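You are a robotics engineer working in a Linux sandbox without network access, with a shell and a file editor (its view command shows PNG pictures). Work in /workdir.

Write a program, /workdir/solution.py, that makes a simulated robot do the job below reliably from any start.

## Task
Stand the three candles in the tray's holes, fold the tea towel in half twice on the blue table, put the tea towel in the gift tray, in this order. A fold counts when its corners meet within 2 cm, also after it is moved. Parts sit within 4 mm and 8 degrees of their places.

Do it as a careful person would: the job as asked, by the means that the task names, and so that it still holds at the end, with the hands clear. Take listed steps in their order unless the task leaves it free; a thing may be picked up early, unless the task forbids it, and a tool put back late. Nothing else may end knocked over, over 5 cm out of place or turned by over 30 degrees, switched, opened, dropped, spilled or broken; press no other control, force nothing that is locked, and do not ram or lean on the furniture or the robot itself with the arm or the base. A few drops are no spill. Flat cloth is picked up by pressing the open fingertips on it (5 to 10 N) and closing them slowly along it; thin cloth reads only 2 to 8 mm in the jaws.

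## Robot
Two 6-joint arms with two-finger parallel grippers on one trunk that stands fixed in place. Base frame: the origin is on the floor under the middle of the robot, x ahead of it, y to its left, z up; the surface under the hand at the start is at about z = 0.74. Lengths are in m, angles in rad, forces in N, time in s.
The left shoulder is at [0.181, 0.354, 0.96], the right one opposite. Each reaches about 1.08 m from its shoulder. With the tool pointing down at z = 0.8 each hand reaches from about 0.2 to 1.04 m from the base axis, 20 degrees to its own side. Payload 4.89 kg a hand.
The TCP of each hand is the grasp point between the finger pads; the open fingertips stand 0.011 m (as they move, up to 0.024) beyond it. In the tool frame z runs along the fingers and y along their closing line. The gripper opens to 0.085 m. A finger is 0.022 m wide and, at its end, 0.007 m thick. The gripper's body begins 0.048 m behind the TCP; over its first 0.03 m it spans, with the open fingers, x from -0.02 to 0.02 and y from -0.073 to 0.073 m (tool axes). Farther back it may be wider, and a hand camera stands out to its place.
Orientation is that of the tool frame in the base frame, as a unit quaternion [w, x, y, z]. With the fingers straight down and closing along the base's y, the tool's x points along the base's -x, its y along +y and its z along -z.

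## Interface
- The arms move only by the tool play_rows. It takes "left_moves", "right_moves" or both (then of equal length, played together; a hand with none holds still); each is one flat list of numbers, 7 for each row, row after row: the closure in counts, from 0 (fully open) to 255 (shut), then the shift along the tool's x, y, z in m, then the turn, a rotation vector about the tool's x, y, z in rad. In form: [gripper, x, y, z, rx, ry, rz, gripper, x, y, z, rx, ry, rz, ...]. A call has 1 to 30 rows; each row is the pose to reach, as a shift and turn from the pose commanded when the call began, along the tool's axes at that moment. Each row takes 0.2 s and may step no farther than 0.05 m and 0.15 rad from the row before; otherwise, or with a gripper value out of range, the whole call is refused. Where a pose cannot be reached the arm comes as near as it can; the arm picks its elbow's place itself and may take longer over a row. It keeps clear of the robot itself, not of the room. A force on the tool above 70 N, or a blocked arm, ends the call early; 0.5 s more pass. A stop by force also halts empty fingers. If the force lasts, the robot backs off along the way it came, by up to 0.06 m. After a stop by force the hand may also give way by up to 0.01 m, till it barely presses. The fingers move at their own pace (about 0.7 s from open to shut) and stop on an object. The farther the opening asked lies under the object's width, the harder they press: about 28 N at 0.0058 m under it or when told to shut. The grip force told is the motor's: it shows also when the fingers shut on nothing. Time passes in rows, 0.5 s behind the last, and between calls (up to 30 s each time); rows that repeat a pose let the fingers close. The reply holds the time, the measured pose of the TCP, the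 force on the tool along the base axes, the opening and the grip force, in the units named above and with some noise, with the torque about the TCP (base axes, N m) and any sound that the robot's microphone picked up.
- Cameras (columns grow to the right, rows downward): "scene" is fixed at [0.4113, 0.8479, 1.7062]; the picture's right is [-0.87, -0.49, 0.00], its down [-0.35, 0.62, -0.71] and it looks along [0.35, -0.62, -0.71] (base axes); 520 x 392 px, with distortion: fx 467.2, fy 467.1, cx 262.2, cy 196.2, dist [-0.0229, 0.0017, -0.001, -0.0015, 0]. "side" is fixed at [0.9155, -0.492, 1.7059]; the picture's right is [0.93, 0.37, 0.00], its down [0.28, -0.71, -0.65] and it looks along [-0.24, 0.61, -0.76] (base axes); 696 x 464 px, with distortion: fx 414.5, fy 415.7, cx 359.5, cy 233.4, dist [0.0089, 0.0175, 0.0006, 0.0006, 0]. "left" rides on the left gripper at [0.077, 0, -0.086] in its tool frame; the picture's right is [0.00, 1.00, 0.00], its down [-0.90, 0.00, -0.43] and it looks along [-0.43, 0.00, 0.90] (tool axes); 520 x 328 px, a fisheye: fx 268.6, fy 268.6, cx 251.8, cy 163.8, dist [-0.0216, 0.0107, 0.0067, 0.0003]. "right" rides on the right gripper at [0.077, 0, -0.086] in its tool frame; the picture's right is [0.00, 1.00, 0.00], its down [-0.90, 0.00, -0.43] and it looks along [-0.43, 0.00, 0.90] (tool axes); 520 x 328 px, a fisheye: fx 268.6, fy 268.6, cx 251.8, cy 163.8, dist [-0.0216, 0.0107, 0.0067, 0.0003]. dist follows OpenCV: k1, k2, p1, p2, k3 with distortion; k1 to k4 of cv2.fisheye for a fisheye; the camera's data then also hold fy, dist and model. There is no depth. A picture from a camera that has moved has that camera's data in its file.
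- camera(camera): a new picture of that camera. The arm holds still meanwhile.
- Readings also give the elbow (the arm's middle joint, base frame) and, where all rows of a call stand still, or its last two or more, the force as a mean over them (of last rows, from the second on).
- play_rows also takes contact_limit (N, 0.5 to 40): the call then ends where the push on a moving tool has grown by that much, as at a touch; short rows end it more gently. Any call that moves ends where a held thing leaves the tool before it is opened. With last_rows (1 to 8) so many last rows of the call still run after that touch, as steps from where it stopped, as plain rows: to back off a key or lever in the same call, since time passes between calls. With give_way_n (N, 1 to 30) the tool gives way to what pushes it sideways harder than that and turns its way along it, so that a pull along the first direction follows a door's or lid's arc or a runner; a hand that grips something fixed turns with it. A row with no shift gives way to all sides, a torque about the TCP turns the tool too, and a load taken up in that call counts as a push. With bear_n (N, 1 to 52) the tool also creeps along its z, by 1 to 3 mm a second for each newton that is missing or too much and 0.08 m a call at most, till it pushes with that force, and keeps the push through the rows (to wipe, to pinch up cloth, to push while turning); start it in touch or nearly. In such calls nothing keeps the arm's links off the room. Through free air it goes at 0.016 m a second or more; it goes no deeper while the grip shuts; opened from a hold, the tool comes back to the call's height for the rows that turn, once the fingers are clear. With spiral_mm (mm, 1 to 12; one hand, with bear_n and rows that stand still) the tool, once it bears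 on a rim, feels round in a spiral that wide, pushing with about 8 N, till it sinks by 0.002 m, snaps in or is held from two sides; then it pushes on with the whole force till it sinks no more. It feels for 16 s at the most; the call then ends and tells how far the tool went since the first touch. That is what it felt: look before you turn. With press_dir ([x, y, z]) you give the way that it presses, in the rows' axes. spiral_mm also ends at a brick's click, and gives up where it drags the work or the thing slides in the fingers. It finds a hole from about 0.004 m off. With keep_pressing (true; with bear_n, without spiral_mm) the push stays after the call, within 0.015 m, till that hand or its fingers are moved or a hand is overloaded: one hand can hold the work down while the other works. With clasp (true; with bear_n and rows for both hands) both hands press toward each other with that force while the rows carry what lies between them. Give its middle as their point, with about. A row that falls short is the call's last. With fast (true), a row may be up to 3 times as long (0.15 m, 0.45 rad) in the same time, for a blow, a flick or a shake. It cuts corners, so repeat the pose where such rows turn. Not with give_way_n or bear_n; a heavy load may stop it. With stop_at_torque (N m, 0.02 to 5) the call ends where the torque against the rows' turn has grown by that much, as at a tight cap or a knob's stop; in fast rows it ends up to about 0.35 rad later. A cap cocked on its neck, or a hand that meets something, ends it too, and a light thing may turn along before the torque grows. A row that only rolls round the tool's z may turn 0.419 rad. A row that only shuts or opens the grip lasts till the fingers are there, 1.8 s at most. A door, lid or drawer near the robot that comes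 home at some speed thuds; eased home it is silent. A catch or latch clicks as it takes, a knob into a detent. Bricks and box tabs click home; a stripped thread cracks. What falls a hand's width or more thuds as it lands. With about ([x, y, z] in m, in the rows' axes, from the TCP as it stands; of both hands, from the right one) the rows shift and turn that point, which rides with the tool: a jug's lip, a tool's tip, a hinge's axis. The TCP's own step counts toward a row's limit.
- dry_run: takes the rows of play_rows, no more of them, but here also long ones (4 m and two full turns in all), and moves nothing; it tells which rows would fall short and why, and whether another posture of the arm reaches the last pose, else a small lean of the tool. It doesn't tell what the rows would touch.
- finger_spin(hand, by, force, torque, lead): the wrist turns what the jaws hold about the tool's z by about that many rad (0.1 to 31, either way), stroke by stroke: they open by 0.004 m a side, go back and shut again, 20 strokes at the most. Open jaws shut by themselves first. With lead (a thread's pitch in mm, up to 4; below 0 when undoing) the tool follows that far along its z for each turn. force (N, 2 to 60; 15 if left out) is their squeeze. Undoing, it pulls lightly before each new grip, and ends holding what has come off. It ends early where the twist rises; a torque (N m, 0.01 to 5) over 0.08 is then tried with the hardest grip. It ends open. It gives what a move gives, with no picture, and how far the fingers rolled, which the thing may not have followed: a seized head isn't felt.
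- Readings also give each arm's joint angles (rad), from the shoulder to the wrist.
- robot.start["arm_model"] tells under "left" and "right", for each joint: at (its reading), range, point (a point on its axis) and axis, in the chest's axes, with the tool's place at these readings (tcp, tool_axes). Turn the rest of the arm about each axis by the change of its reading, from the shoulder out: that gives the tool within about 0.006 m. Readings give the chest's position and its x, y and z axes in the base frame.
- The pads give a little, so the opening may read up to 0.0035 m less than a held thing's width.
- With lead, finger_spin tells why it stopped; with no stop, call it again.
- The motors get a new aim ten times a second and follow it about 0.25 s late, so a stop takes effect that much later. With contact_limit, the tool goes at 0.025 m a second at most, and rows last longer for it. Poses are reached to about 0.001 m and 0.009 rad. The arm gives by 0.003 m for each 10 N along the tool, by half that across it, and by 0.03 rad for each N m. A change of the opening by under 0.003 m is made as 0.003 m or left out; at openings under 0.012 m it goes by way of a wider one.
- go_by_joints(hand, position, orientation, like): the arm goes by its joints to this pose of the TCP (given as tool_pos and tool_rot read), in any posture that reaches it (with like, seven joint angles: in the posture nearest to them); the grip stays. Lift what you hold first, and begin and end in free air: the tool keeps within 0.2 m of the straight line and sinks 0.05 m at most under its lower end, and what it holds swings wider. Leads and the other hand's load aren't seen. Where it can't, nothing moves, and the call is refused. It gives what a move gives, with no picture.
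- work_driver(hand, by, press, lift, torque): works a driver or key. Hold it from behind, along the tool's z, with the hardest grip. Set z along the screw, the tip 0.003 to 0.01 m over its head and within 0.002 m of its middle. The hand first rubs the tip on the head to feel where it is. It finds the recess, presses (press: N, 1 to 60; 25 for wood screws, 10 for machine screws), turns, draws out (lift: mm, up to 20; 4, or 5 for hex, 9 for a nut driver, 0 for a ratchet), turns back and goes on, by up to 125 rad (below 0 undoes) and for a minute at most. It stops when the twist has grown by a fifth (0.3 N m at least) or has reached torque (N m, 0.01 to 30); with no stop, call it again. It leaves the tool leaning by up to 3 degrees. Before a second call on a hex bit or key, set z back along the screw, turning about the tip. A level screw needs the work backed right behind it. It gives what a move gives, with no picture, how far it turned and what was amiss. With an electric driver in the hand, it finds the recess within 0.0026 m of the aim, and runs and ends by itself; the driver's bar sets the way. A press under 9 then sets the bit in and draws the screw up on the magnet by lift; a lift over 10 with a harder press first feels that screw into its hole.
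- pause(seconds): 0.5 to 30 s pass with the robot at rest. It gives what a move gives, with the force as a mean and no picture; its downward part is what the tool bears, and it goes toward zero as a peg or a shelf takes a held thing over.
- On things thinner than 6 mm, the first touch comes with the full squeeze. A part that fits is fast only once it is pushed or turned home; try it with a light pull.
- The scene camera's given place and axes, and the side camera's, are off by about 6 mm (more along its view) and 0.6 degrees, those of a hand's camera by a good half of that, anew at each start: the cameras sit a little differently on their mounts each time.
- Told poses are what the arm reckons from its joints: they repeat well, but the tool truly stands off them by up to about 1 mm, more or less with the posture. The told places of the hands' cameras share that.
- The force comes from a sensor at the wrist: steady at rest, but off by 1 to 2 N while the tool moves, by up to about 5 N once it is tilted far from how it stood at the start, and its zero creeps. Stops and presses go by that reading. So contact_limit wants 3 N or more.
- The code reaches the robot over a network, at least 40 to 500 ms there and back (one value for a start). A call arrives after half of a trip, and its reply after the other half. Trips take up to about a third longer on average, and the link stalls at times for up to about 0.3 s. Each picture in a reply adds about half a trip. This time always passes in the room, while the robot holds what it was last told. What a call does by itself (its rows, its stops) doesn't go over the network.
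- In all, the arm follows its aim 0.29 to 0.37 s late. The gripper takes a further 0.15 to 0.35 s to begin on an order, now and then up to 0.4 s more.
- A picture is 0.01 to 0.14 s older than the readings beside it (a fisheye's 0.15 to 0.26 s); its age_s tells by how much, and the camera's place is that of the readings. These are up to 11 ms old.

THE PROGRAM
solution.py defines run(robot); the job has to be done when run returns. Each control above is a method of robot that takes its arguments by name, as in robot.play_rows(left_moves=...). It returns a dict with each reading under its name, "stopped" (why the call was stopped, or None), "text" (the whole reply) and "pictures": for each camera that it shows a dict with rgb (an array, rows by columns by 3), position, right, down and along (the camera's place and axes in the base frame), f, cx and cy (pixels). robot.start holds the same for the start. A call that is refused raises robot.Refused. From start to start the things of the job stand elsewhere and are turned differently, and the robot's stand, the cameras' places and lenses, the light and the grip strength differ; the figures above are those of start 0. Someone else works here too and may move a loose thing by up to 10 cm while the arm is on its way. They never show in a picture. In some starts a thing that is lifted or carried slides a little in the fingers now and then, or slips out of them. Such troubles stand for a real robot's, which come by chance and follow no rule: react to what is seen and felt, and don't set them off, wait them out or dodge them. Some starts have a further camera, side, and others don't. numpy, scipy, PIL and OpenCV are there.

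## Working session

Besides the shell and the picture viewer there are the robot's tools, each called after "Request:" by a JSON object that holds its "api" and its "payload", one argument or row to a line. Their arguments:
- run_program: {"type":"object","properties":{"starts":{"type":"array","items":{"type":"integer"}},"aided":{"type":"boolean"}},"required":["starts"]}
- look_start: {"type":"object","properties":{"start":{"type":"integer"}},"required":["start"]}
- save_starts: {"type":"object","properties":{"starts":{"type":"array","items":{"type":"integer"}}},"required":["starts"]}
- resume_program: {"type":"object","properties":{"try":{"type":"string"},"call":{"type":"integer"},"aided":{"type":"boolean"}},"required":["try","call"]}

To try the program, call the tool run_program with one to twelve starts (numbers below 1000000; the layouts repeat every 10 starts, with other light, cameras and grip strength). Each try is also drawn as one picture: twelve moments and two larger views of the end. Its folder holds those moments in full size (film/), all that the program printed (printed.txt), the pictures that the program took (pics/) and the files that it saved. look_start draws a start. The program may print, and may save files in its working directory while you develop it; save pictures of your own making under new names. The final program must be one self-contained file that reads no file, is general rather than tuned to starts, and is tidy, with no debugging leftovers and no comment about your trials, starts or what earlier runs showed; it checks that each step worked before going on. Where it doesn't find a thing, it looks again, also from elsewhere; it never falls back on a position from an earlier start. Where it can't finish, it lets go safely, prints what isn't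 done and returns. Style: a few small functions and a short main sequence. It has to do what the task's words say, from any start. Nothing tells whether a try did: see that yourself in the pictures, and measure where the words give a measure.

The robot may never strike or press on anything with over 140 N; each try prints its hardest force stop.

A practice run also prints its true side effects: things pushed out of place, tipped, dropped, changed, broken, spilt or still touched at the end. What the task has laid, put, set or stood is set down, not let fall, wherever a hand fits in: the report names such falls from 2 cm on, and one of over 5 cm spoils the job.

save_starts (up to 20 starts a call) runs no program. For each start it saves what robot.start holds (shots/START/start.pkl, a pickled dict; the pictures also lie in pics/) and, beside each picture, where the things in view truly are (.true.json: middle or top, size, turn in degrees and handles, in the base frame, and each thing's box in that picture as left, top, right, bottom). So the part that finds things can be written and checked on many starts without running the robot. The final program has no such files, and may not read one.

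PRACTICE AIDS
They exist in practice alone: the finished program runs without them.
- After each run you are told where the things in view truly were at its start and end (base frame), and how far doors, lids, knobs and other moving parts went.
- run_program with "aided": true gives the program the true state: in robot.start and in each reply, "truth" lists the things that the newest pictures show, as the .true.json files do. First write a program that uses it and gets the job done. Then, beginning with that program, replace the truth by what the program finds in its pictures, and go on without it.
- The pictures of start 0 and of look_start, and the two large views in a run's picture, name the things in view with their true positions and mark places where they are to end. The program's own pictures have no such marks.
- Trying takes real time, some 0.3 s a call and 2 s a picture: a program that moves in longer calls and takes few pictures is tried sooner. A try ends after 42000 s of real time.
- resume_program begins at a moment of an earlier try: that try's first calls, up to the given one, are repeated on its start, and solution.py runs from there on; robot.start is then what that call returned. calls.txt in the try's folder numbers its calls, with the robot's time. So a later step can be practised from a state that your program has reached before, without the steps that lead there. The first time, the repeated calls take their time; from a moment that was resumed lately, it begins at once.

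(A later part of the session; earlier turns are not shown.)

```bash
cd /workdir; cat src/candles.py
```

```text
CANDLE_GRIP = CANDLE_HEIGHT - 0.012  # the grasp point above the candle's foot
CLEAR_Z = TABLE_Z + 0.14  # empty fingers pass over everything at this height
FAR_AWAY = (9, 9)
VIEWPOINTS = [(0, 0), (0.12, 0.08), (-0.12, -0.08), (0.08, -0.1)]  # shifts of a survey: to the left, and outwards


class Scene:
    """What is known of the table and the things on it."""

    def __init__(self, table, tray):
        self.table, self.tray = table, tray
        self.candles, self.seated, self.neighbours, self.clutter = [], [], [], np.zeros((0, 2))
        self.fixtures = None

    def room(self, points, ignoring):
        """How far these points are from the things on the table, but for the one at `ignoring`."""
        others = self.clutter[(np.linalg.norm(self.clutter - ignoring, axis=1) > 0.075)
                              & ~in_tray(self.tray, self.clutter, 0.04)]
        rims = [candle + circle(CANDLE_RADIUS) for candle in self.neighbours]
        return spatial.KDTree(np.vstack([others, *rims, *self.seated, FAR_AWAY])).query(points)[0]


def reach_pose(hand, xy, z, most=0.95, turn=0.0):
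    """The pose at this point with the least tilt that the arm reaches; None if there is none."""
    for lean in np.arange(0, most + 0.01, 0.05):
        pose = pose_at((*xy, z), bearing(hand, xy) + turn, lean)
        if spare_reach(hand, pose) > (0.012 if lean < 0.62 else 0.003):
            return pose
    return None


def nearer_hand(xy):
    return min(HANDS, key=lambda hand: distance_to(hand, xy))


def raised(pose, z):
    return np.array([*pose[:2], z, *pose[3:]])


def route(arms, hand, goal):
    """The way of an empty hand to a pose: up first, and down last."""
    here = arms.aim[hand]
    return [within_reach(hand, raised(pose, CLEAR_Z)) for pose in (here, goal) if pose[2] < CLEAR_Z - 0.01] + [goal]


def least_gap(poses, stages):
    """How near the arms come when the hands go from these poses through these stages."""
    gaps = []
    for stage in stages:
        ends = {**poses, **stage}
        gaps.append(arm_gap({hand: np.linspace(poses[hand], ends[hand], 12) for hand in HANDS}).min())
        poses = ends
    return min(gaps)


def go(arms, goals, opening=JAW_SPAN):
    """Takes the empty hands to their poses, or to rest; one after the other where they might meet."""
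    poses = {**arms.rest, **goals}
    turns = [[{hand: poses[hand]} for hand in order] for order in itertools.permutations(HANDS)]
    plans = [[poses], *turns, *([{hand: arms.rest[hand] for hand in last}, first, last] for first, last in turns)]
    for stage in max(plans, key=lambda plan: min(least_gap(arms.aim, plan), 0.25)):
        for _ in range(3):
            arms.move({hand: route(arms, hand, pose) for hand, pose in stage.items()}, jaws=dict.fromkeys(goals, opening))
            if arms.are_at(stage, 0.025):
                break
        else:
            arms.log("STUCK")  # dev
            raise Amiss


def look_at(arms, targets, distance, yaw=None, slant=0.3, offset=0.3):
    """A view of each hand's target from this near, or from as near as the arm gets."""
    def nearest_pose(hand):
        poses = (view_pose(hand, targets[hand], distance + more, yaw, slant, offset) for more in (0, 0.1, 0.2, 0.4))
        return next((pose for pose in poses if pose is not None), arms.rest[hand])

    go(arms, {hand: nearest_pose(hand) for hand in targets})
    return [arms.look(hand) for hand in targets]


def survey(arms, middle, yaw, attempt=0, distance=0.6):
    """One view of each half of the table; from other places with each attempt."""
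    left, out = VIEWPOINTS[attempt % len(VIEWPOINTS)]
    frame = Frame(middle, towards(yaw))
    targets = {hand: at_height(frame.at(left + 0.27 * SIDE[hand], out), TABLE_Z) for hand in HANDS}
    return look_at(arms, targets, distance, yaw, 0.3, 0.2)


def note_things(scene, views):
    """Updates the standing candles and the covered places of the table from these views."""
    scene.candles = []
    for view in views:
        for candle in find_candles(view, scene.table, scene.tray):
            if (np.linalg.norm(candle - view.position[:2]) < 0.65 and any(reach_pose(hand, candle, CLEAR_Z) is not None for hand in HANDS)
                    and all(np.linalg.norm(candle - known) > 0.035 for known in scene.candles)):
                scene.candles.append(candle)
    grid = table_grid(scene.table, 0.005, 0.015)
    blue = np.max([view.sample(view.blue(), at_height(grid, TABLE_Z)) for view in views], axis=0)
    scene.clutter = grid[opened(blue < 0.4, 2)]


def find_scene(arms):
    """Finds the table, the tray and the candles; None if they aren't to be seen."""
    start = [View(picture) for picture in arms.robot.start["pictures"].values()]
    middle = np.median(table_points(start), axis=0)
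    for attempt in range(len(VIEWPOINTS)):
        views = survey(arms, middle - 0.12 * unit(middle), heading(middle), attempt)
        table = find_table(views)
        trays = [tray for view in views if table and (tray := find_tray(view, table))]
        if trays:
            arms.rest = {hand: rest_pose(hand, bearing(hand, table.at(SIDE[hand] * table.length / 2, 0))) for hand in HANDS}
            scene = Scene(table, trays[-1])
            note_things(scene, views)
            back = scene.clutter[table.uv(scene.clutter)[:, 1] > table.depth - 0.15]
            scene.fixtures = spatial.KDTree(np.vstack([back, FAR_AWAY]))
            pickle.dump(dict(table=vars(scene.table), tray=vars(scene.tray), back=back), open("scene.pkl", "wb"))  # dev
            return scene
    return None


def free_spot(scene, candle, hands, reach, room, edge=0.08):
    """A place for this candle on the table, with room round it and within reach of these hands."""
    grid = table_grid(scene.table, 0.01, edge).reshape(-1, 2)
    grid = grid[~in_tray(scene.tray, grid, room)]
    far = np.max([distance_to(hand, grid) for hand in hands], axis=0)
    cost = (8 * np.maximum(far - reach, 0) + 10 * (far > reach + 0.115) + 0.5 * np.linalg.norm(grid - candle, axis=1)
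            - 25 * np.minimum(scene.room(grid, candle), room))
    return grid[cost.argmin()]


def carry_way(scene, hand, start, end):
    """The way of a candle's foot from start to end: round what lies between or, failing that, over it."""
    ways = []
    for detour in np.arange(-0.24, 0.25, 0.03):
        share = np.linspace(0, 1, int((np.linalg.norm(end - start) + 2 * abs(detour)) / 0.035) + 2)[:, None]
        way = start + share * (end - start) + detour * np.sin(np.pi * share) * across(unit(end - start))
        height = np.where(in_tray(scene.tray, way, 0.065), TRAY_RIM + 0.022, TABLE_Z + 0.022)
        height[1:-1][scene.room(way[1:-1], start) < 0.05] = TABLE_Z + 0.11
        height = np.maximum(height, ndimage.maximum_filter1d(height, 3) - 0.02)
        depth, far = scene.table.uv(way)[:, 1], distance_to(hand, way)
        astray = depth.min() < min(0.06, depth[0], depth[-1]) or far.max() > max(0.88, far[0], far[-1])
        ways.append((np.sum(height - TABLE_Z) + 9 * astray * abs(detour) / 0.03, np.column_stack([way, height])))
    return min(ways, key=lambda entry: entry[0])[1]


def holds_candle(arms, hand):
    return 0.036 < arms.width(hand) < 0.05


def sight_candle(arms, scene, hand, spot):
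    """Looks closely for a standing candle near this spot and returns its exact place, or None."""
    for _ in range(3):
        view, = look_at(arms, {hand: at_height(spot, TABLE_Z + CANDLE_HEIGHT)}, 0.23)
        seen = [candle for candle in find_candles(view, scene.table, scene.tray) if np.linalg.norm(candle - spot) < 0.15]
        nearest, *scene.neighbours = sorted(seen, key=lambda candle: np.linalg.norm(candle - spot)) or [None]
        if nearest is None or np.linalg.norm(nearest - spot) < 0.03:
            return nearest
        spot = nearest
    return None


def grip_turn(scene, hand, spot):
    """How far the hand is to turn from the arm's direction so that its fingers pass the candles nearby."""
    def room(turn):
        fingers = spot + np.outer([-0.04, 0.04], across(towards(bearing(hand, spot) + turn)))
        return spatial.distance.cdist(fingers, [*scene.neighbours, FAR_AWAY]).min()

    turns = [turn for turn in (0, 0.4, -0.4, 0.8, -0.8, 1.2, -1.2) if reach_pose(hand, spot, CLEAR_Z, turn=turn) is not None]
    return max(turns, key=lambda turn: min(room(turn), 0.044), default=0)


def grasp_candle(arms, hand, pose, opening=0.068):
    go(arms, {hand: raised(pose, pose[2] + 0.04)}, opening)
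    if not arms.move({hand: [pose]}, contact_limit=5):
        arms.grip({hand: 0.03})
    arms.log(f"grasp {pose}", hand)  # dev
    return holds_candle(arms, hand)


def carry_candle(arms, scene, hand, start, end, floor):
    """Takes the candle at start and brings it over end. Returns whether the hand still holds it."""
    turn = grip_turn(scene, hand, start)
    poses = [reach_pose(hand, xy, z, turn=by) for xy, by in ((start, turn), (end, 0)) for z in (TABLE_Z + CANDLE_GRIP, CLEAR_Z)]
    if any(pose is None for pose in poses):
        return False
    tilt = max(pose[4] for pose in poses)
    feet = [(*start, TABLE_Z), *carry_way(scene, hand, start, end), (*end, floor + 0.035)]
    turns = np.interp(range(len(feet)), [2, len(feet) - 0.99], [turn, 0])
    way = [pose_at((x, y, z + CANDLE_GRIP), bearing(hand, (x, y)) + by, tilt) for (x, y, z), by in zip(feet, turns)]
    if grasp_candle(arms, hand, way[0]):
        arms.move({hand: way[1:]})
    arms.log(f"carried to {end} top {max(f[2] for f in feet):.3f}", hand)  # dev
    return holds_candle(arms, hand)


def let_go(arms, hand):
    arms.grip({hand: max(0.056, arms.jaws[hand])})
    arms.move({hand: [raised(arms.aim[hand], max(CLEAR_Z, arms.aim[hand][2]))]})


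def lower(arms, hand, z, force=6):
    """Lowers the hand towards this height till what it holds touches."""
    arms.move({hand: [raised(arms.aim[hand], z - 0.004)]}, contact_limit=force)
    arms.log("lowered " + arms.text()[:40], hand)  # dev


def seat_candle(arms, hand):
    """Lowers the held candle into the hole under it, feeling for the hole if it meets the rim. Returns whether it is in."""
    def seated():
        return (arms.pose(hand)[2] < TRAY_FLOOR + CANDLE_GRIP + 0.005
                or held_lid_height(arms.look(hand), arms.pose(hand)) < TRAY_FLOOR + CANDLE_HEIGHT + 0.006)

    for force in (6, 12):
        lower(arms, hand, TRAY_FLOOR + CANDLE_GRIP, force)
        if seated():
            return True
    down = axes(arms.aim[hand]).T @ [0, 0, -1]
    arms.play({hand: [(arms.aim[hand], arms.jaws[hand])] * 2}, bear_n=8, spiral_mm=5, press_dir=list(map(float, down)))
    arms.log("spiral " + arms.text(), hand)  # dev
    return seated()


def put_back(arms, hand, spot):
    """Stands the held candle on the table again."""
    back = pose_at((*spot, TABLE_Z + CANDLE_GRIP + 0.035), bearing(hand, spot), arms.aim[hand][4])
    arms.move({hand: [within_reach(hand, raised(pose, CLEAR_Z + 0.04)) for pose in (arms.aim[hand], back)] + [back]})
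    arms.log("PUT BACK")  # dev
    lower(arms, hand, TABLE_Z + CANDLE_GRIP)


def sight_holes(arms, scene):
    """Looks closely at the insert; returns the places of its empty holes, or None if it isn't seen."""
    for distance in (0.26, 0.26, 0.45, 0.26):
        view, = look_at(arms, {"right": at_height(scene.tray.origin, INSERT_TOP)}, distance, scene.tray.yaw, 0.2, 0.25)
        expected, tray = scene.tray.origin, find_tray(view, scene.table)
        scene.tray = tray or scene.tray
        if tray and distance < 0.3 and np.linalg.norm(tray.origin - expected) < 0.04:
            shade = np.log(view.rgb[..., 0] + 10)
            fits = [fit_disc(view, shade, tray.at(k * HOLE_PITCH, 0.003), HOLE_RADIUS, INSERT_TOP) for k in (-1, 0, 1)]
            scene.seated = [tray.at(k * HOLE_PITCH, 0) for k, (_, clarity) in zip((-1, 0, 1), fits) if clarity <= 0.35]
            arms.log(f"holes {fits}")  # dev
            return [hole for hole, clarity in fits if clarity > 0.35]
    return None


def relay_candle(arms, scene, spot):
    """The left hand brings a candle to where the right one reaches it; returns that place, or None."""
    spot = sight_candle(arms, scene, "left", spot)
    if spot is None:
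        return None
    relay = free_spot(scene, spot, HANDS, 0.9, 0.07)
    scene.clutter = scene.clutter[np.linalg.norm(scene.clutter - spot, axis=1) > 0.05]
    held = carry_candle(arms, scene, "left", spot, relay, TABLE_Z)
    if held:
        lower(arms, "left", TABLE_Z + CANDLE_GRIP)
    let_go(arms, "left")
    return relay if held else None


def fetch_candle(arms, scene, spot, hole):
    """Stands the candle near this spot in the hole. Returns whether all went as meant."""
    if reach_pose("right", spot, CLEAR_Z, most=0.5) is None:
        spot = relay_candle(arms, scene, spot)
    if spot is None or (spot := sight_candle(arms, scene, "right", spot)) is None:
        return False
    held = carry_candle(arms, scene, "right", spot, hole, INSERT_TOP)
    scene.clutter = scene.clutter[np.linalg.norm(scene.clutter - spot, axis=1) > 0.05]
    seated = held and tray_in_place(arms.look("right"), scene.tray) and seat_candle(arms, "right")
    if not seated and holds_candle(arms, "right"):
        put_back(arms, "right", spot)
    let_go(arms, "right")
    return seated


def lying_grip(middle, foot, floor):
    """The grip across a lying candle that leans most towards its foot: that lean, the hand and the pose."""
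    place = (*(middle - 0.015 * foot), floor + CANDLE_RADIUS + 0.01)
    for sign in (1, -1):
        for lean in np.arange(0.5, -0.61, -0.05):
            for hand in reversed(HANDS):
                pose = pose_at(place, near_bearing(hand, place, heading(sign * foot)), sign * lean)
                if min(spare_reach(hand, pose), spare_reach(hand, raised(pose, CLEAR_Z))) > 0.012:
                    return min(lean, sign), hand, pose
    return None


def stand_up_candle(arms, scene, views):
    """Stands a fallen candle up again or, if no hand can lean enough for that, lays it where one can."""
    hints = [hint for view in views if (hint := find_fallen(view, scene.table, scene.tray))]
    if not hints:
        return
    middle = max(hints, key=lambda hint: hint[0])[1]
    floor = TRAY_FLOOR if in_tray(scene.tray, middle) else TABLE_Z
    view, = look_at(arms, {nearer_hand(middle): at_height(middle, floor)}, 0.3, slant=0.05, offset=0.2)
    fallen = find_fallen(view, scene.table, scene.tray)
    arms.log(f"fallen {fallen} {fallen and lying_grip(*fallen[1:], floor)}")  # dev
    if not fallen or fallen[0] < 2.2 or not (grip := lying_grip(*fallen[1:], floor)):
        return
    lean, hand, start = grip
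    spot = free_spot(scene, middle, [hand], 0.78, 0.15, edge=0.18)
    yaw = bearing(hand, spot) + np.copysign(np.pi / 2, start[3] - bearing(hand, start))
    end = (pose_at((*spot, TABLE_Z + 0.052), yaw, lean - np.pi / 2) if lean > 0.19
           else pose_at((*spot, TABLE_Z + 0.032), yaw, start[4]))
    if grasp_candle(arms, hand, start, 0.058):
        arms.move({hand: [raised(start, CLEAR_Z), raised(end, CLEAR_Z + 0.02), raised(end, end[2] + 0.025)]})
        lower(arms, hand, end[2] - 0.01)
    let_go(arms, hand)


def place_candle(arms, scene, holes, attempt):
    """One try at filling the first of these holes; it looks for the candles first if none are known."""
    if not scene.candles or not holes:
        views = survey(arms, scene.table.at(0.03, 0.22), scene.table.yaw, attempt)
        note_things(scene, views)
        arms.log(f"candles {scene.candles}")  # dev
        if not scene.candles or not holes:
            stand_up_candle(arms, scene, views)
            return
    scene.candles.sort(key=lambda candle: -distance_to("right", candle))
    if not fetch_candle(arms, scene, scene.candles.pop(), holes[0]):
        scene.candles = []


def place_candles(arms, scene):
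    """Returns whether all three holes have their candles."""
    for attempt in range(16):
        with contextlib.suppress(Amiss):
            holes = sight_holes(arms, scene)
            if holes == []:
                return True
            place_candle(arms, scene, holes, attempt)
    return False
```

```bash
cd /workdir && ls && wc -l src/*.py && cat build.sh && cat src/fold.py
```

```text
brief.py
build.sh
dev.py
dev2.py
devhead.py
exp.py
exp_013.py
exp_017.py
exp_030.py
exp_m.py
exp_probe.py
exp_r1.py
exp_r10.py
exp_r11.py
exp_r12.py
exp_r13.py
exp_r2.py
exp_r3.py
exp_r4.py
exp_r5.py
exp_r6.py
exp_r7.py
exp_r8.py
exp_r9.py
fold2.py
kin_check.py
lg.sh
mkscenes.py
mock.py
mock2.py
mock3.py
mock4.py
mock5.py
mock6.py
mock7.py
mont.py
old
pics
rig.py
runs
scenes.py
shots
sim
solution.py
src
src_011
src_013
src_017
src_024
src_029
src_030
src_034
src_035
src_036
src_039
st.py
stages.py
start0
t1.py
t10.py
t11.py
t12.py
t13.py
t14.py
t15.py
t16.py
t17.py
t18.py
t19.py
t2.py
t20.py
t21.py
t22.py
t23.py
t24.py
t25.py
t26.py
t27.py
t28.py
t29.py
t3.py
t30.py
t31.py
t32.py
t33.py
t34.py
t35.py
t36.py
t37.py
t38.py
t39.py
t4.py
t40.py
t41.py
t42.py
t43.py
t44.py
t45.py
t46.py
t47.py
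t48.py
t5.py
t50.py
t51.py
t52.py
t53.py
t54.py
t55.py
t56.py
t57.py
t58.py
t59.py
t6.py
t7.py
t8.py
t9.py
  334 src/candles.py
  244 src/core.py
  383 src/fold.py
   74 src/main.py
  180 src/scene.py
  299 src/towel.py
  155 src/towelsee.py
  112 src/view.py
 1781 total
#!/bin/bash
cd /workdir; cat src/core.py src/view.py src/scene.py src/candles.py src/towelsee.py src/towel.py src/fold.py "$@" > solution.py; python3 -c "import runpy; runpy.run_path('solution.py')"


PACKET_LENGTH, PACKET_WIDTH = TOWEL_LENGTH / 2, TOWEL_WIDTH / 2
OVERHANG = 0.018  # how far an edge of the cloth juts out beyond the table's when it is taken: more would hang down
INSET = 0.03  # how far inside the table's edge it is brought before that
BITE = 0.015  # how far the fingers then reach on to it
SWEEP = 0.835  # how far out the held edge goes for a fold, as a share of the length that is folded
SKEW = 0.003  # the first fold is made this much askew: its layers shift when they are taken for the second
SETBACK = 0.018  # the second fold is made this much short: its upper half creeps forward when the packet is turned over

# Places of the fingertips: v, height, and lean towards v; from an edge of the cloth, the last two ways in the tray's frame.
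OVERLOOK, PRESSING, POISED = (0.04, 0.13, 0), (0.055, 0.002, 0), (-0.06, 0.11, 0.5)
UNDER, NIP = (-0.07, -0.01, 0.9), (0.002, 0.002, 0.9)
UP_WAY = [(0, 0.03, 0.9), (0.09, 0.2, 0.9), (0.09, 0.31, 0.7)]
DOWN_WAY = [(-0.3, 0.31, 0.5), (-0.41, 0.31, 0.5), (-0.41, 0.225, 0.5), (-0.3, 0.19, 0.3), (-0.2, 0.11, 0.1), (-0.12, 0.04, 0),
            (-0.095, 0.017, -0.1)]
OFF_WAY = [(-0.085, 0.03, -0.05), (-0.085, 0.1, 0)]


class Hold(Frame):
    """A frame at an edge of the cloth, v into it. spots: the u of each hand; tilt: how far it points towards the other."""

    def __init__(self, frame, spots, tilt=0.0):
        super().__init__(frame.origin, frame.deep)
        self.spots, self.tilt = spots, tilt

    def on(self, frame, v=0.0, u=0.0):
        return Hold(Frame(frame.at(u, v), frame.deep), self.spots, self.tilt)

    def pose(self, hand, v, height, lean):
        """The shut fingertips at this place, closing along v, and leaning as nearly so as the arm allows; or None."""
        place, yaw = self.at(self.spots[hand], v), self.yaw - SIDE[hand] * np.pi / 2
        leans = sorted(np.arange(-10, 14) / 10, key=lambda other: abs(other - lean))
        poses = (tip_pose(place, height, yaw, self.tilt, SIDE[hand] * other) for other in leans)
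        return next((pose for pose in poses if spare_reach(hand, pose) > 0.006), None)

    def reaches(self, *point):
        return all(self.pose(hand, *point) is not None for hand in self.spots)

    def farthest(self, v, height, lean):
        """This v, drawn in as far as either arm needs."""
        for nearer in np.arange(v, v - 0.2, -0.005):
            if self.reaches(nearer, height, lean):
                return nearer
        raise Amiss

    def poses(self, v, height, lean):
        v = self.farthest(v, height, lean)
        return {hand: self.pose(hand, v, height, lean) for hand in self.spots}

    def follow(self, arms, way, speed=0.2):
        stages = [self.poses(*point) for point in way]
        arms.move({hand: [stage[hand] for stage in stages] for hand in self.spots}, speed, cloth=True)


def folding_way(length, short=0.0):
    """Outwards with the hanging cloth, its lower edge swept back by the table's, till more than half of it lies;
    then back low towards that edge. short: how much less far out than usual the arms get."""
    free, far = length - 0.017, SWEEP * length - short
    return [(-0.06, 0.7 * free, 0.6), (0.45 * free - 1.3 * short, 0.7 * free + 0.4 * short, 0.9),
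            (0.62 * length - 1.5 * short, min(0.8 * free + 0.5 * short, free - 0.02), 0.9),
            (far, 0.55 * free, 0.9), (far, 0.37 * free, 0.9), (far - 0.115, 0.055, 0.3)]


def find_brink(scene, length, width, spots, tilt):
    """The hold on the table's near edge that has room for cloth of this size, and where the arms fold it best."""
    def roomy(hold):
        place = hold.at(*np.meshgrid(np.linspace(-width / 2, width / 2, 5), np.linspace(0.03, 0.45, 5)))
        return min(free_margin(scene, place).min(), edge_margin(scene, place).min()) > 0.01

    def strain(hold):
        way = [UNDER] * 8 + [NIP] * 3 + folding_way(length)
        poses = [(hand, hold.pose(hand, *point), point[2]) for point in way for hand in HANDS]
        return (sum(2 if pose is None else (SIDE[hand] * pose[5] - lean) ** 2 for hand, pose, lean in poses)
                + max(distance_to(hand, hold.at(spot, 0.3)) for hand, spot in hold.spots.items()))

    holds = [Hold(Frame(scene.table.at(u, 0), scene.table.deep), spots, tilt) for u in np.arange(-0.4, 0.41, 0.02)]
    return min(list(filter(roomy, holds)) or holds, key=strain)


def long_brink(scene):
    """The hold for the first fold."""
    return find_brink(scene, TOWEL_WIDTH, TOWEL_LENGTH, {hand: SIDE[hand] * (TOWEL_LENGTH / 2 - 0.02) for hand in HANDS}, 0)


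def short_brink(scene):
    """The hold for the second fold, and the hand that has the corners in it: the one that reaches out over the table best."""
    brinks = {anchor: find_brink(scene, TOWEL_LENGTH, PACKET_WIDTH + 0.1, {
        hand: SIDE[hand] * (PACKET_WIDTH / 2 - (0.018 if hand == anchor else 0.034)) for hand in HANDS}, 0.3) for anchor in HANDS}
    anchor = min(HANDS, key=lambda hand: distance_to(hand, brinks[hand].at(0, 0.34)))
    return brinks[anchor], anchor


def between(start, goal):
    """Frames that lead from one to the other."""
    turn = wrap(goal.yaw - start.yaw)
    return [Frame(start.origin + share * (goal.origin - start.origin), towards(start.yaw + share * turn))
            for share in np.linspace(0, 1, 2 + int(8 * abs(turn)))]


def slide(arms, way):
    """Presses the shut fingertips on the cloth at the way's first poses and draws it along the table through the others."""
    hover(arms, way[0], 0)
    touch_down(arms, way[0])
    down = {hand: np.r_[0, 0, arms.aim[hand][2] - pose[2] - 0.001, 0, 0, 0] for hand, pose in way[0].items()}
    arms.move({hand: [poses[hand] + down[hand] for poses in (*way, way[-1])] for hand in down}, 0.12)
    arms.log("slid", *down)  # dev
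    arms.move({hand: [within_reach(hand, raised(arms.aim[hand], arms.aim[hand][2] + 0.04))] for hand in down})


def draw_to(arms, edge, goal):
    """Slides the cloth by this edge till that lies at the goal."""
    slide(arms, [goal.on(frame).poses(*PRESSING) for frame in between(edge, goal)])


def turn_strip(arms, end, goal, far_hand):
    """Swings the strip round by both its ends till this one lies at the goal."""
    def pose(hand, frame):
        yaw = near_bearing(hand, goal.origin, goal.yaw) + wrap(frame.yaw - goal.yaw)
        return reach_tip(hand, frame.at(*spots[hand]), PRESSING[1], yaw, least=0.45)

    u = -0.03 * SIDE[far_hand]
    far = next((v for v in np.arange(0.44, 0.26, -0.02) if distance_to(far_hand, goal.at(u, v)) < 1.03), 0.26)
    spots = {far_hand: (u, far), OTHER[far_hand]: (-u, PRESSING[0])}
    slide(arms, [{hand: pose(hand, frame) for hand in spots} for frame in between(end, goal)])


class Patch:
    """The surroundings of a corner of the towel in a view: a runs along its long edge, b along its short one."""

    def __init__(self, view, place, long, short, z):
        self.view, self.place, self.sides, self.z, self.red = view, place, np.array([long, short]), z, view.excess("r", "g")

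    def mean(self, image, shifts, a, b):
        """For each shift of the corner, the image's mean at these distances from it."""
        marks = self.place + np.stack(np.meshgrid(a, b), -1).reshape(-1, 2) @ self.sides
        return self.view.sample(image, at_height(marks + shifts[:, None], self.z)).mean(axis=1)

    def striped(self, shifts, b):
        stripes, gaps = (self.mean(self.red, shifts, np.add.outer(STRIPES, (-off, off)), b) for off in (0.0015, 0.006))
        return (stripes - gaps) / 0.3


def sight_corner(view, place, long, short):
    """Where a corner of the towel lies near this place, from its two stripes and its long edge; None if they don't show."""
    def likeness(shifts):
        outside, inside = (patch.mean(blue, shifts, np.arange(0.01, 0.06, 0.01), sign * np.array([0.001, 0.003, 0.007])) for sign in (-1, 1))
        return np.clip(patch.striped(shifts, np.arange(0.002, 0.03, 0.004)), 0.01, None) ** 0.5 * (outside - inside)

    patch, blue = Patch(view, place, long, short, CLOTH_Z + 0.002), view.blue()
    shift, clarity = best_shift(likeness, 2, 0.075, 51)
    view.dev = np.round(1000 * shift @ np.array([long, short]).T).astype(int).tolist(), round(float(clarity), 2)  # dev
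    return place + shift if clarity > 0.4 else None


def sight_edge(views, guess, width, anchor):
    """A frame at the middle of the edge whose corners show near the guess, and their distance; or None and 0.
    anchor: the hand from whose corner the middle is measured, if any."""
    corners = {}
    for hand, view in views.items():
        sides = -SIDE[hand] * guess.left, guess.deep
        corners[hand] = sight_corner(view, guess.at(SIDE[hand] * width / 2, 0), *sides[::1 if width > TOWEL_WIDTH else -1])
    if any(corner is None for corner in corners.values()):
        return None, 0
    span = corners["left"] - corners["right"]
    middle = corners[anchor] - SIDE[anchor] * width / 2 * unit(span) if anchor else corners["right"] + span / 2
    return Frame(middle, -across(span)), np.linalg.norm(span)


def mend_brink(brink, views):
    """Moves the hold on to the table's near edge, as that shows under these cameras."""
    errors = []
    for view in views:
        u, offsets = brink.uv(view.position)[0], np.arange(-0.0145, 0.015, 0.001)
        places = brink.at(*np.meshgrid(u + np.linspace(-0.06, 0.06, 13), offsets))
        blue = view.sample(view.blue(), at_height(places, TABLE_Z)) > 0.5
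        errors += list(offsets[blue.argmax(axis=0)][blue.any(axis=0) & ~blue[0]] - 0.0005)
    brink.origin = brink.at(0, np.median(errors or [0]))


def nip(arms, brink):
    """Brings the lower fingers up under the jutting edge and shuts the upper ones on it."""
    def pose(hand, opening, back=0.0, down=0.0):
        shut = brink.poses(NIP[0] - back, NIP[1] - down, NIP[2])[hand]
        tool = axes(shut)
        return shut + np.r_[tool @ (0, np.sign(tool[2, 1]) * opening / 2, finger_retreat(opening)), 0, 0, 0]

    go(arms, brink.poses(*POISED))
    ways = {hand: [pose(hand, JAW_SPAN, *off) for off in ((0.045, 0.036), (0.006, 0.036), (0.006, 0.036), (0.006, 0.005))]
            for hand in brink.spots}
    arms.move(ways)
    if not arms.are_at({hand: way[-1] for hand, way in ways.items()}, 0.01):
        arms.move({hand: way[:1] for hand, way in ways.items()})
        raise Amiss
    arms.play({hand: [(pose(hand, share * JAW_SPAN, 0.006 * share, 0.005 * share), max(share - 0.2, 0.2) * JAW_SPAN)
                      for share in (1, 0.8, 0.6, 0.4, 0.2, 0)] + [(pose(hand, 0), 0)] * 2 for hand in brink.spots})
    arms.log("nipped " + " ".join(f"{arms.readings[hand + '_grip_force']:.0f}N" for hand in brink.spots), *brink.spots)  # dev


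def withdraw(arms, hold, v, height):
    """Opens the fingers a little and draws them back off the edge that they hold at this place."""
    arms.grip(dict.fromkeys(hold.spots, 0.013), 2)
    hold.follow(arms, [(v - 0.035, height + 0.003, 0.8), (v - 0.045, 0.06, 0.7)], 0.1)


def take_edge(arms, edge, brink, width, anchor):
    """Looks closely at this edge, slides it out over the table's and takes it there. A rucked edge is taken
    with the hands that much nearer together, so that it is drawn straight when they rise."""
    go(arms, brink.on(edge).poses(*OVERLOOK))
    arms.tag = "over"  # dev
    views = {hand: arms.look(hand) for hand in HANDS}
    mend_brink(brink, views.values())
    guess = edge  # dev
    edge, span = sight_edge(views, edge, width, anchor)
    report(arms, f"over {[v.dev for v in views.values()]} span {span:.3f}", edge or guess)  # dev
    if not -0.06 * width < span - width < 0.018:
        raise Amiss
    other, rucked = OTHER[anchor], max(width - 0.004 - span, 0)
    hold = Hold(brink, {**brink.spots, other: brink.spots[other] - SIDE[other] * rucked}, brink.tilt)
    draw_to(arms, edge, hold.on(hold, -OVERHANG))
    nip(arms, hold)
    hold.follow(arms, [(-0.012, 0.05, 0.9)], 0.24)


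def sight_tail(arms, guess, width, anchor):
    """The hold at the edge that trails under the held one, and that edge's length; None and 0 unless it shows whole."""
    arms.tag = "tail"  # dev
    views = {hand: arms.look(hand) for hand in HANDS}
    tail, span = sight_edge(views, guess, width, anchor)
    report(arms, f"tail {[v.dev for v in views.values()]} span {span:.3f}", tail or guess)  # dev
    return (guess.on(tail), span) if abs(span - width) < 0.025 else (None, 0)


def lay_half(arms, brink, length, width, anchor):
    """Lifts the cloth till it hangs and lays its lower half down. Returns the hold at the trailing edge, and that edge's length."""
    far = brink.farthest(*folding_way(length)[-2])
    guess = brink.on(brink, far - 0.18)
    brink.follow(arms, [(-0.04, 0.6 * length - 0.01, 0.6)], 0.24)
    for _ in range(2):
        brink.follow(arms, [(-0.08, length, 0.4)], 0.24)
        brink.follow(arms, folding_way(length, SWEEP * length - far))
        tail, span = sight_tail(arms, guess, width, anchor)
        if tail:
            return tail, span
        guess.follow(arms, [(0.05, 0.6 * length, 0.6), (0, length, 0.4)], 0.24)
    raise Amiss


def set_down(arms, tail, width, anchor, shift, height):
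    """Draws the upper half back while it is clear of the lower one, and follows the trailing edge if that slides along.
    Then lays the held edge on it, shifted by this v and u, and returns where it lies."""
    for _ in range(3):
        tail.on(tail, *shift).follow(arms, [(BITE + 0.024, 0.055, 0.6), (BITE + 0.015, 0.042, 0.7)], 0.12)
        seen = sight_tail(arms, tail, width, anchor)[0] or tail
        slid = np.abs(seen.uv(tail.at(np.array([-width, width]) / 2, 0))[:, 1]).max()
        if slid < 0.004:
            break
        tail = seen.on(seen, u=seen.uv(tail.origin)[0])
    place = tail.on(tail, *shift)
    place.follow(arms, [(BITE, height, 0.8)], 0.12)
    arms.log("placed", *HANDS)  # dev
    withdraw(arms, place, BITE, height)
    return tail


def depth_at(cloth, edge, u):
    """How far the cloth reaches from its straight edge at this place."""
    return 0.02 + cloth.extent(edge.at(u, 0.02), edge.deep)


def handy_edge(scene, cloth, brink):
    """The straight long edge of the open towel that the hands can best slide to the brink, or None."""
    def handy(edge):
        places = {hand: edge.at(u, PRESSING[0]) for hand, u in brink.spots.items()}
        return (edge.deep @ brink.deep > -0.2 and depth_at(cloth, edge, 0) > 0.2 and brink.on(edge).reaches(*PRESSING)
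                and arm_gap(places) > 0.2 and all(free_margin(scene, place) > -0.02 for place in places.values()))

    return max(filter(handy, cloth.straight_edges()), key=lambda edge: edge.deep @ brink.deep, default=None)


def near_edge(cloth, guess, width):
    """A frame at the middle of the folded towel's straight edge, which lies near this one."""
    left, right = (guess.at(u, 0.05 - cloth.extent(guess.at(u, 0.05), -guess.deep)) for u in (width / 2 - 0.035, 0.035 - width / 2))
    edge = Frame((left + right) / 2, across(right - left))
    left, right = (cloth.extent(edge.at(0, 0.05), sign * edge.left) for sign in (1, -1))
    return Frame(edge.at((left - right) / 2, 0), edge.deep)


def check_strip(arms, scene, tail):
    """Returns the open edge of the towel that was folded once here. If its layers don't match, the hands take the upper one."""
    targets = {hand: at_height(tail.at(0.17 * SIDE[hand], 0.09), TABLE_Z) for hand in HANDS}
    arms.tag = "strip"  # dev
    cloth = Cloth(scene, look_at(arms, targets, 0.36, slant=0.15, offset=0.2))
    edge = near_edge(cloth, tail, TOWEL_LENGTH)
    depths = np.array([depth_at(cloth, edge, u) for u in (-0.21, -0.15, -0.07, 0.07, 0.15, 0.21)])
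    length = 2 * cloth.extent(edge.at(0, 0.05), edge.left)
    report(arms, "strip", tail)  # dev
    arms.log(f"STRIP depths {np.round(1000 * depths).astype(int).tolist()} length {length:.3f}")  # dev
    if np.abs(depths - PACKET_WIDTH).max() < 0.0095 and abs(length - TOWEL_LENGTH - 0.002) < 0.012:
        return edge
    if depths.min() > 0.12:
        pinch(arms, {hand: crease_grip(hand, edge.at(SIDE[hand] * (length / 2 - 0.026), 0.055), edge.left) for hand in HANDS})
    raise Amiss


def fold_lengthwise(arms, scene, edge, brink, anchor):
    """Takes this long edge to the other one, matching them best at the anchor's end. Returns where they meet."""
    if edge.deep @ brink.deep < 0.97 or not 0.02 < brink.uv(edge.origin)[1] < 0.15:
        draw_to(arms, edge, brink.on(brink, INSET))
        edge = brink.on(brink, INSET)
    take_edge(arms, edge, brink, TOWEL_LENGTH, anchor)
    tail, _ = lay_half(arms, brink, TOWEL_WIDTH, TOWEL_LENGTH, anchor)
    return check_strip(arms, scene, set_down(arms, tail, TOWEL_LENGTH, anchor, (0, -SKEW * SIDE[anchor]), 0.013))


def see_packet(arms, scene, frame, v):
    """The twice folded towel as it shows from straight above this place, if its outline is that of a neat packet."""
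    cloth = Cloth(scene, look_at(arms, {"right": at_height(frame.at(0, v), TABLE_Z)}, 0.36, frame.yaw, 0.0, 0.2))
    report(arms, arms.tag, frame)  # dev
    if cloth.share < 0.2:
        raise Amiss
    middle, _, length, width = bounding_box(cloth.points)
    arms.log(f"PACKET box {1000 * length:.0f} x {1000 * width:.0f} fill {len(cloth.points) * cloth.STEP ** 2 / length / width:.3f} middle {np.round(1000 * frame.uv(middle))}")  # dev
    if np.hypot(max(length - PACKET_LENGTH - 0.004, 0), max(width - PACKET_WIDTH - 0.002, 0)) > 0.025:
        raise Amiss
    return cloth


def fold_across(arms, scene, strip, brink, anchor):
    """Turns one end of the strip to the table's edge and takes it to the other end. Returns where they meet."""
    end = Frame(strip.at(-SIDE[anchor] * TOWEL_LENGTH / 2, PACKET_WIDTH / 2), SIDE[anchor] * strip.left)
    turn_strip(arms, end, brink.on(brink, INSET), anchor)
    take_edge(arms, brink.on(brink, INSET), brink, PACKET_WIDTH, anchor)
    tail, span = lay_half(arms, brink, TOWEL_LENGTH, PACKET_WIDTH, None)
    if span > PACKET_WIDTH + 0.011:
        raise Amiss
    tail = set_down(arms, tail, PACKET_WIDTH, None, (SETBACK, 0.002 * SIDE[anchor]), 0.016)
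    arms.tag = "packet"  # dev
    return near_edge(see_packet(arms, scene, tail, 0.11), tail, PACKET_WIDTH)


def outer_corners(cloth, long, short):
    """The two places where the outline juts out farthest at the corner that has these sides."""
    return [cloth.points[(cloth.points @ (long + share * short)).argmin()] for share in (0.4, 2.5)]


def corner_spread(scene, view, long, short):
    """How far apart the corners of the packet in the tray show: the outer two, and the top one, where its stripes end."""
    def likeness(shifts):
        return patch.striped(shifts, np.arange(0.001, 0.016, 0.002)) - 0.6 * patch.striped(shifts, -np.arange(0.001, 0.006, 0.002))

    corners = outer_corners(Cloth(scene, [view]), long, short)
    patch = Patch(view, np.mean(corners, axis=0) + 0.008 * (long + short), long, short, TRAY_FLOOR + 0.01)
    shift, clarity = best_shift(likeness, 2, 0.025, 25)
    view.dev = [np.round(1000 * scene.tray.uv(p)).astype(int).tolist() for p in (*corners, patch.place + shift)], round(float(clarity), 2)  # dev
    return spatial.distance.pdist([*corners, patch.place + shift]).max()


def put_in_tray(arms, scene, end, brink, anchor):
    """Lifts the packet by its open end and draws it over the tray's near rim, so that it lies down turned over.
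    Returns how far apart its corners are then."""
    draw_to(arms, end, brink.on(brink, -OVERHANG - 0.009))
    side_look(arms, "slid", brink)  # dev
    arms.tag = "holes"  # dev
    sight_holes(arms, scene)
    hold = Hold(brink, {"right": 0.016 * SIDE[anchor]})
    nip(arms, hold)
    if arms.width("right") < 0.003:
        withdraw(arms, hold, *NIP[:2])
        raise Amiss
    hold.follow(arms, UP_WAY, 0.15)
    hold.on(scene.tray).follow(arms, DOWN_WAY, 0.15)
    arms.log("laid", "right")  # dev
    side_look(arms, "held", scene.tray)  # dev
    arms.grip({"right": 0.022})
    hold.on(scene.tray).follow(arms, OFF_WAY, 0.1)
    arms.tag = "tray"  # dev
    packet, sides = see_packet(arms, scene, scene.tray, -0.2), (-scene.tray.deep, -SIDE[anchor] * scene.tray.left)
    if not on_tray_floor(scene.tray, packet.points).all():
        raise Amiss
    arms.tag = "corner"  # dev
    view, = look_at(arms, {"right": at_height(np.mean(outer_corners(packet, *sides), axis=0), TRAY_FLOOR)}, 0.22, scene.tray.yaw, 0.0, 0.1)
    return corner_spread(scene, view, *sides)
```

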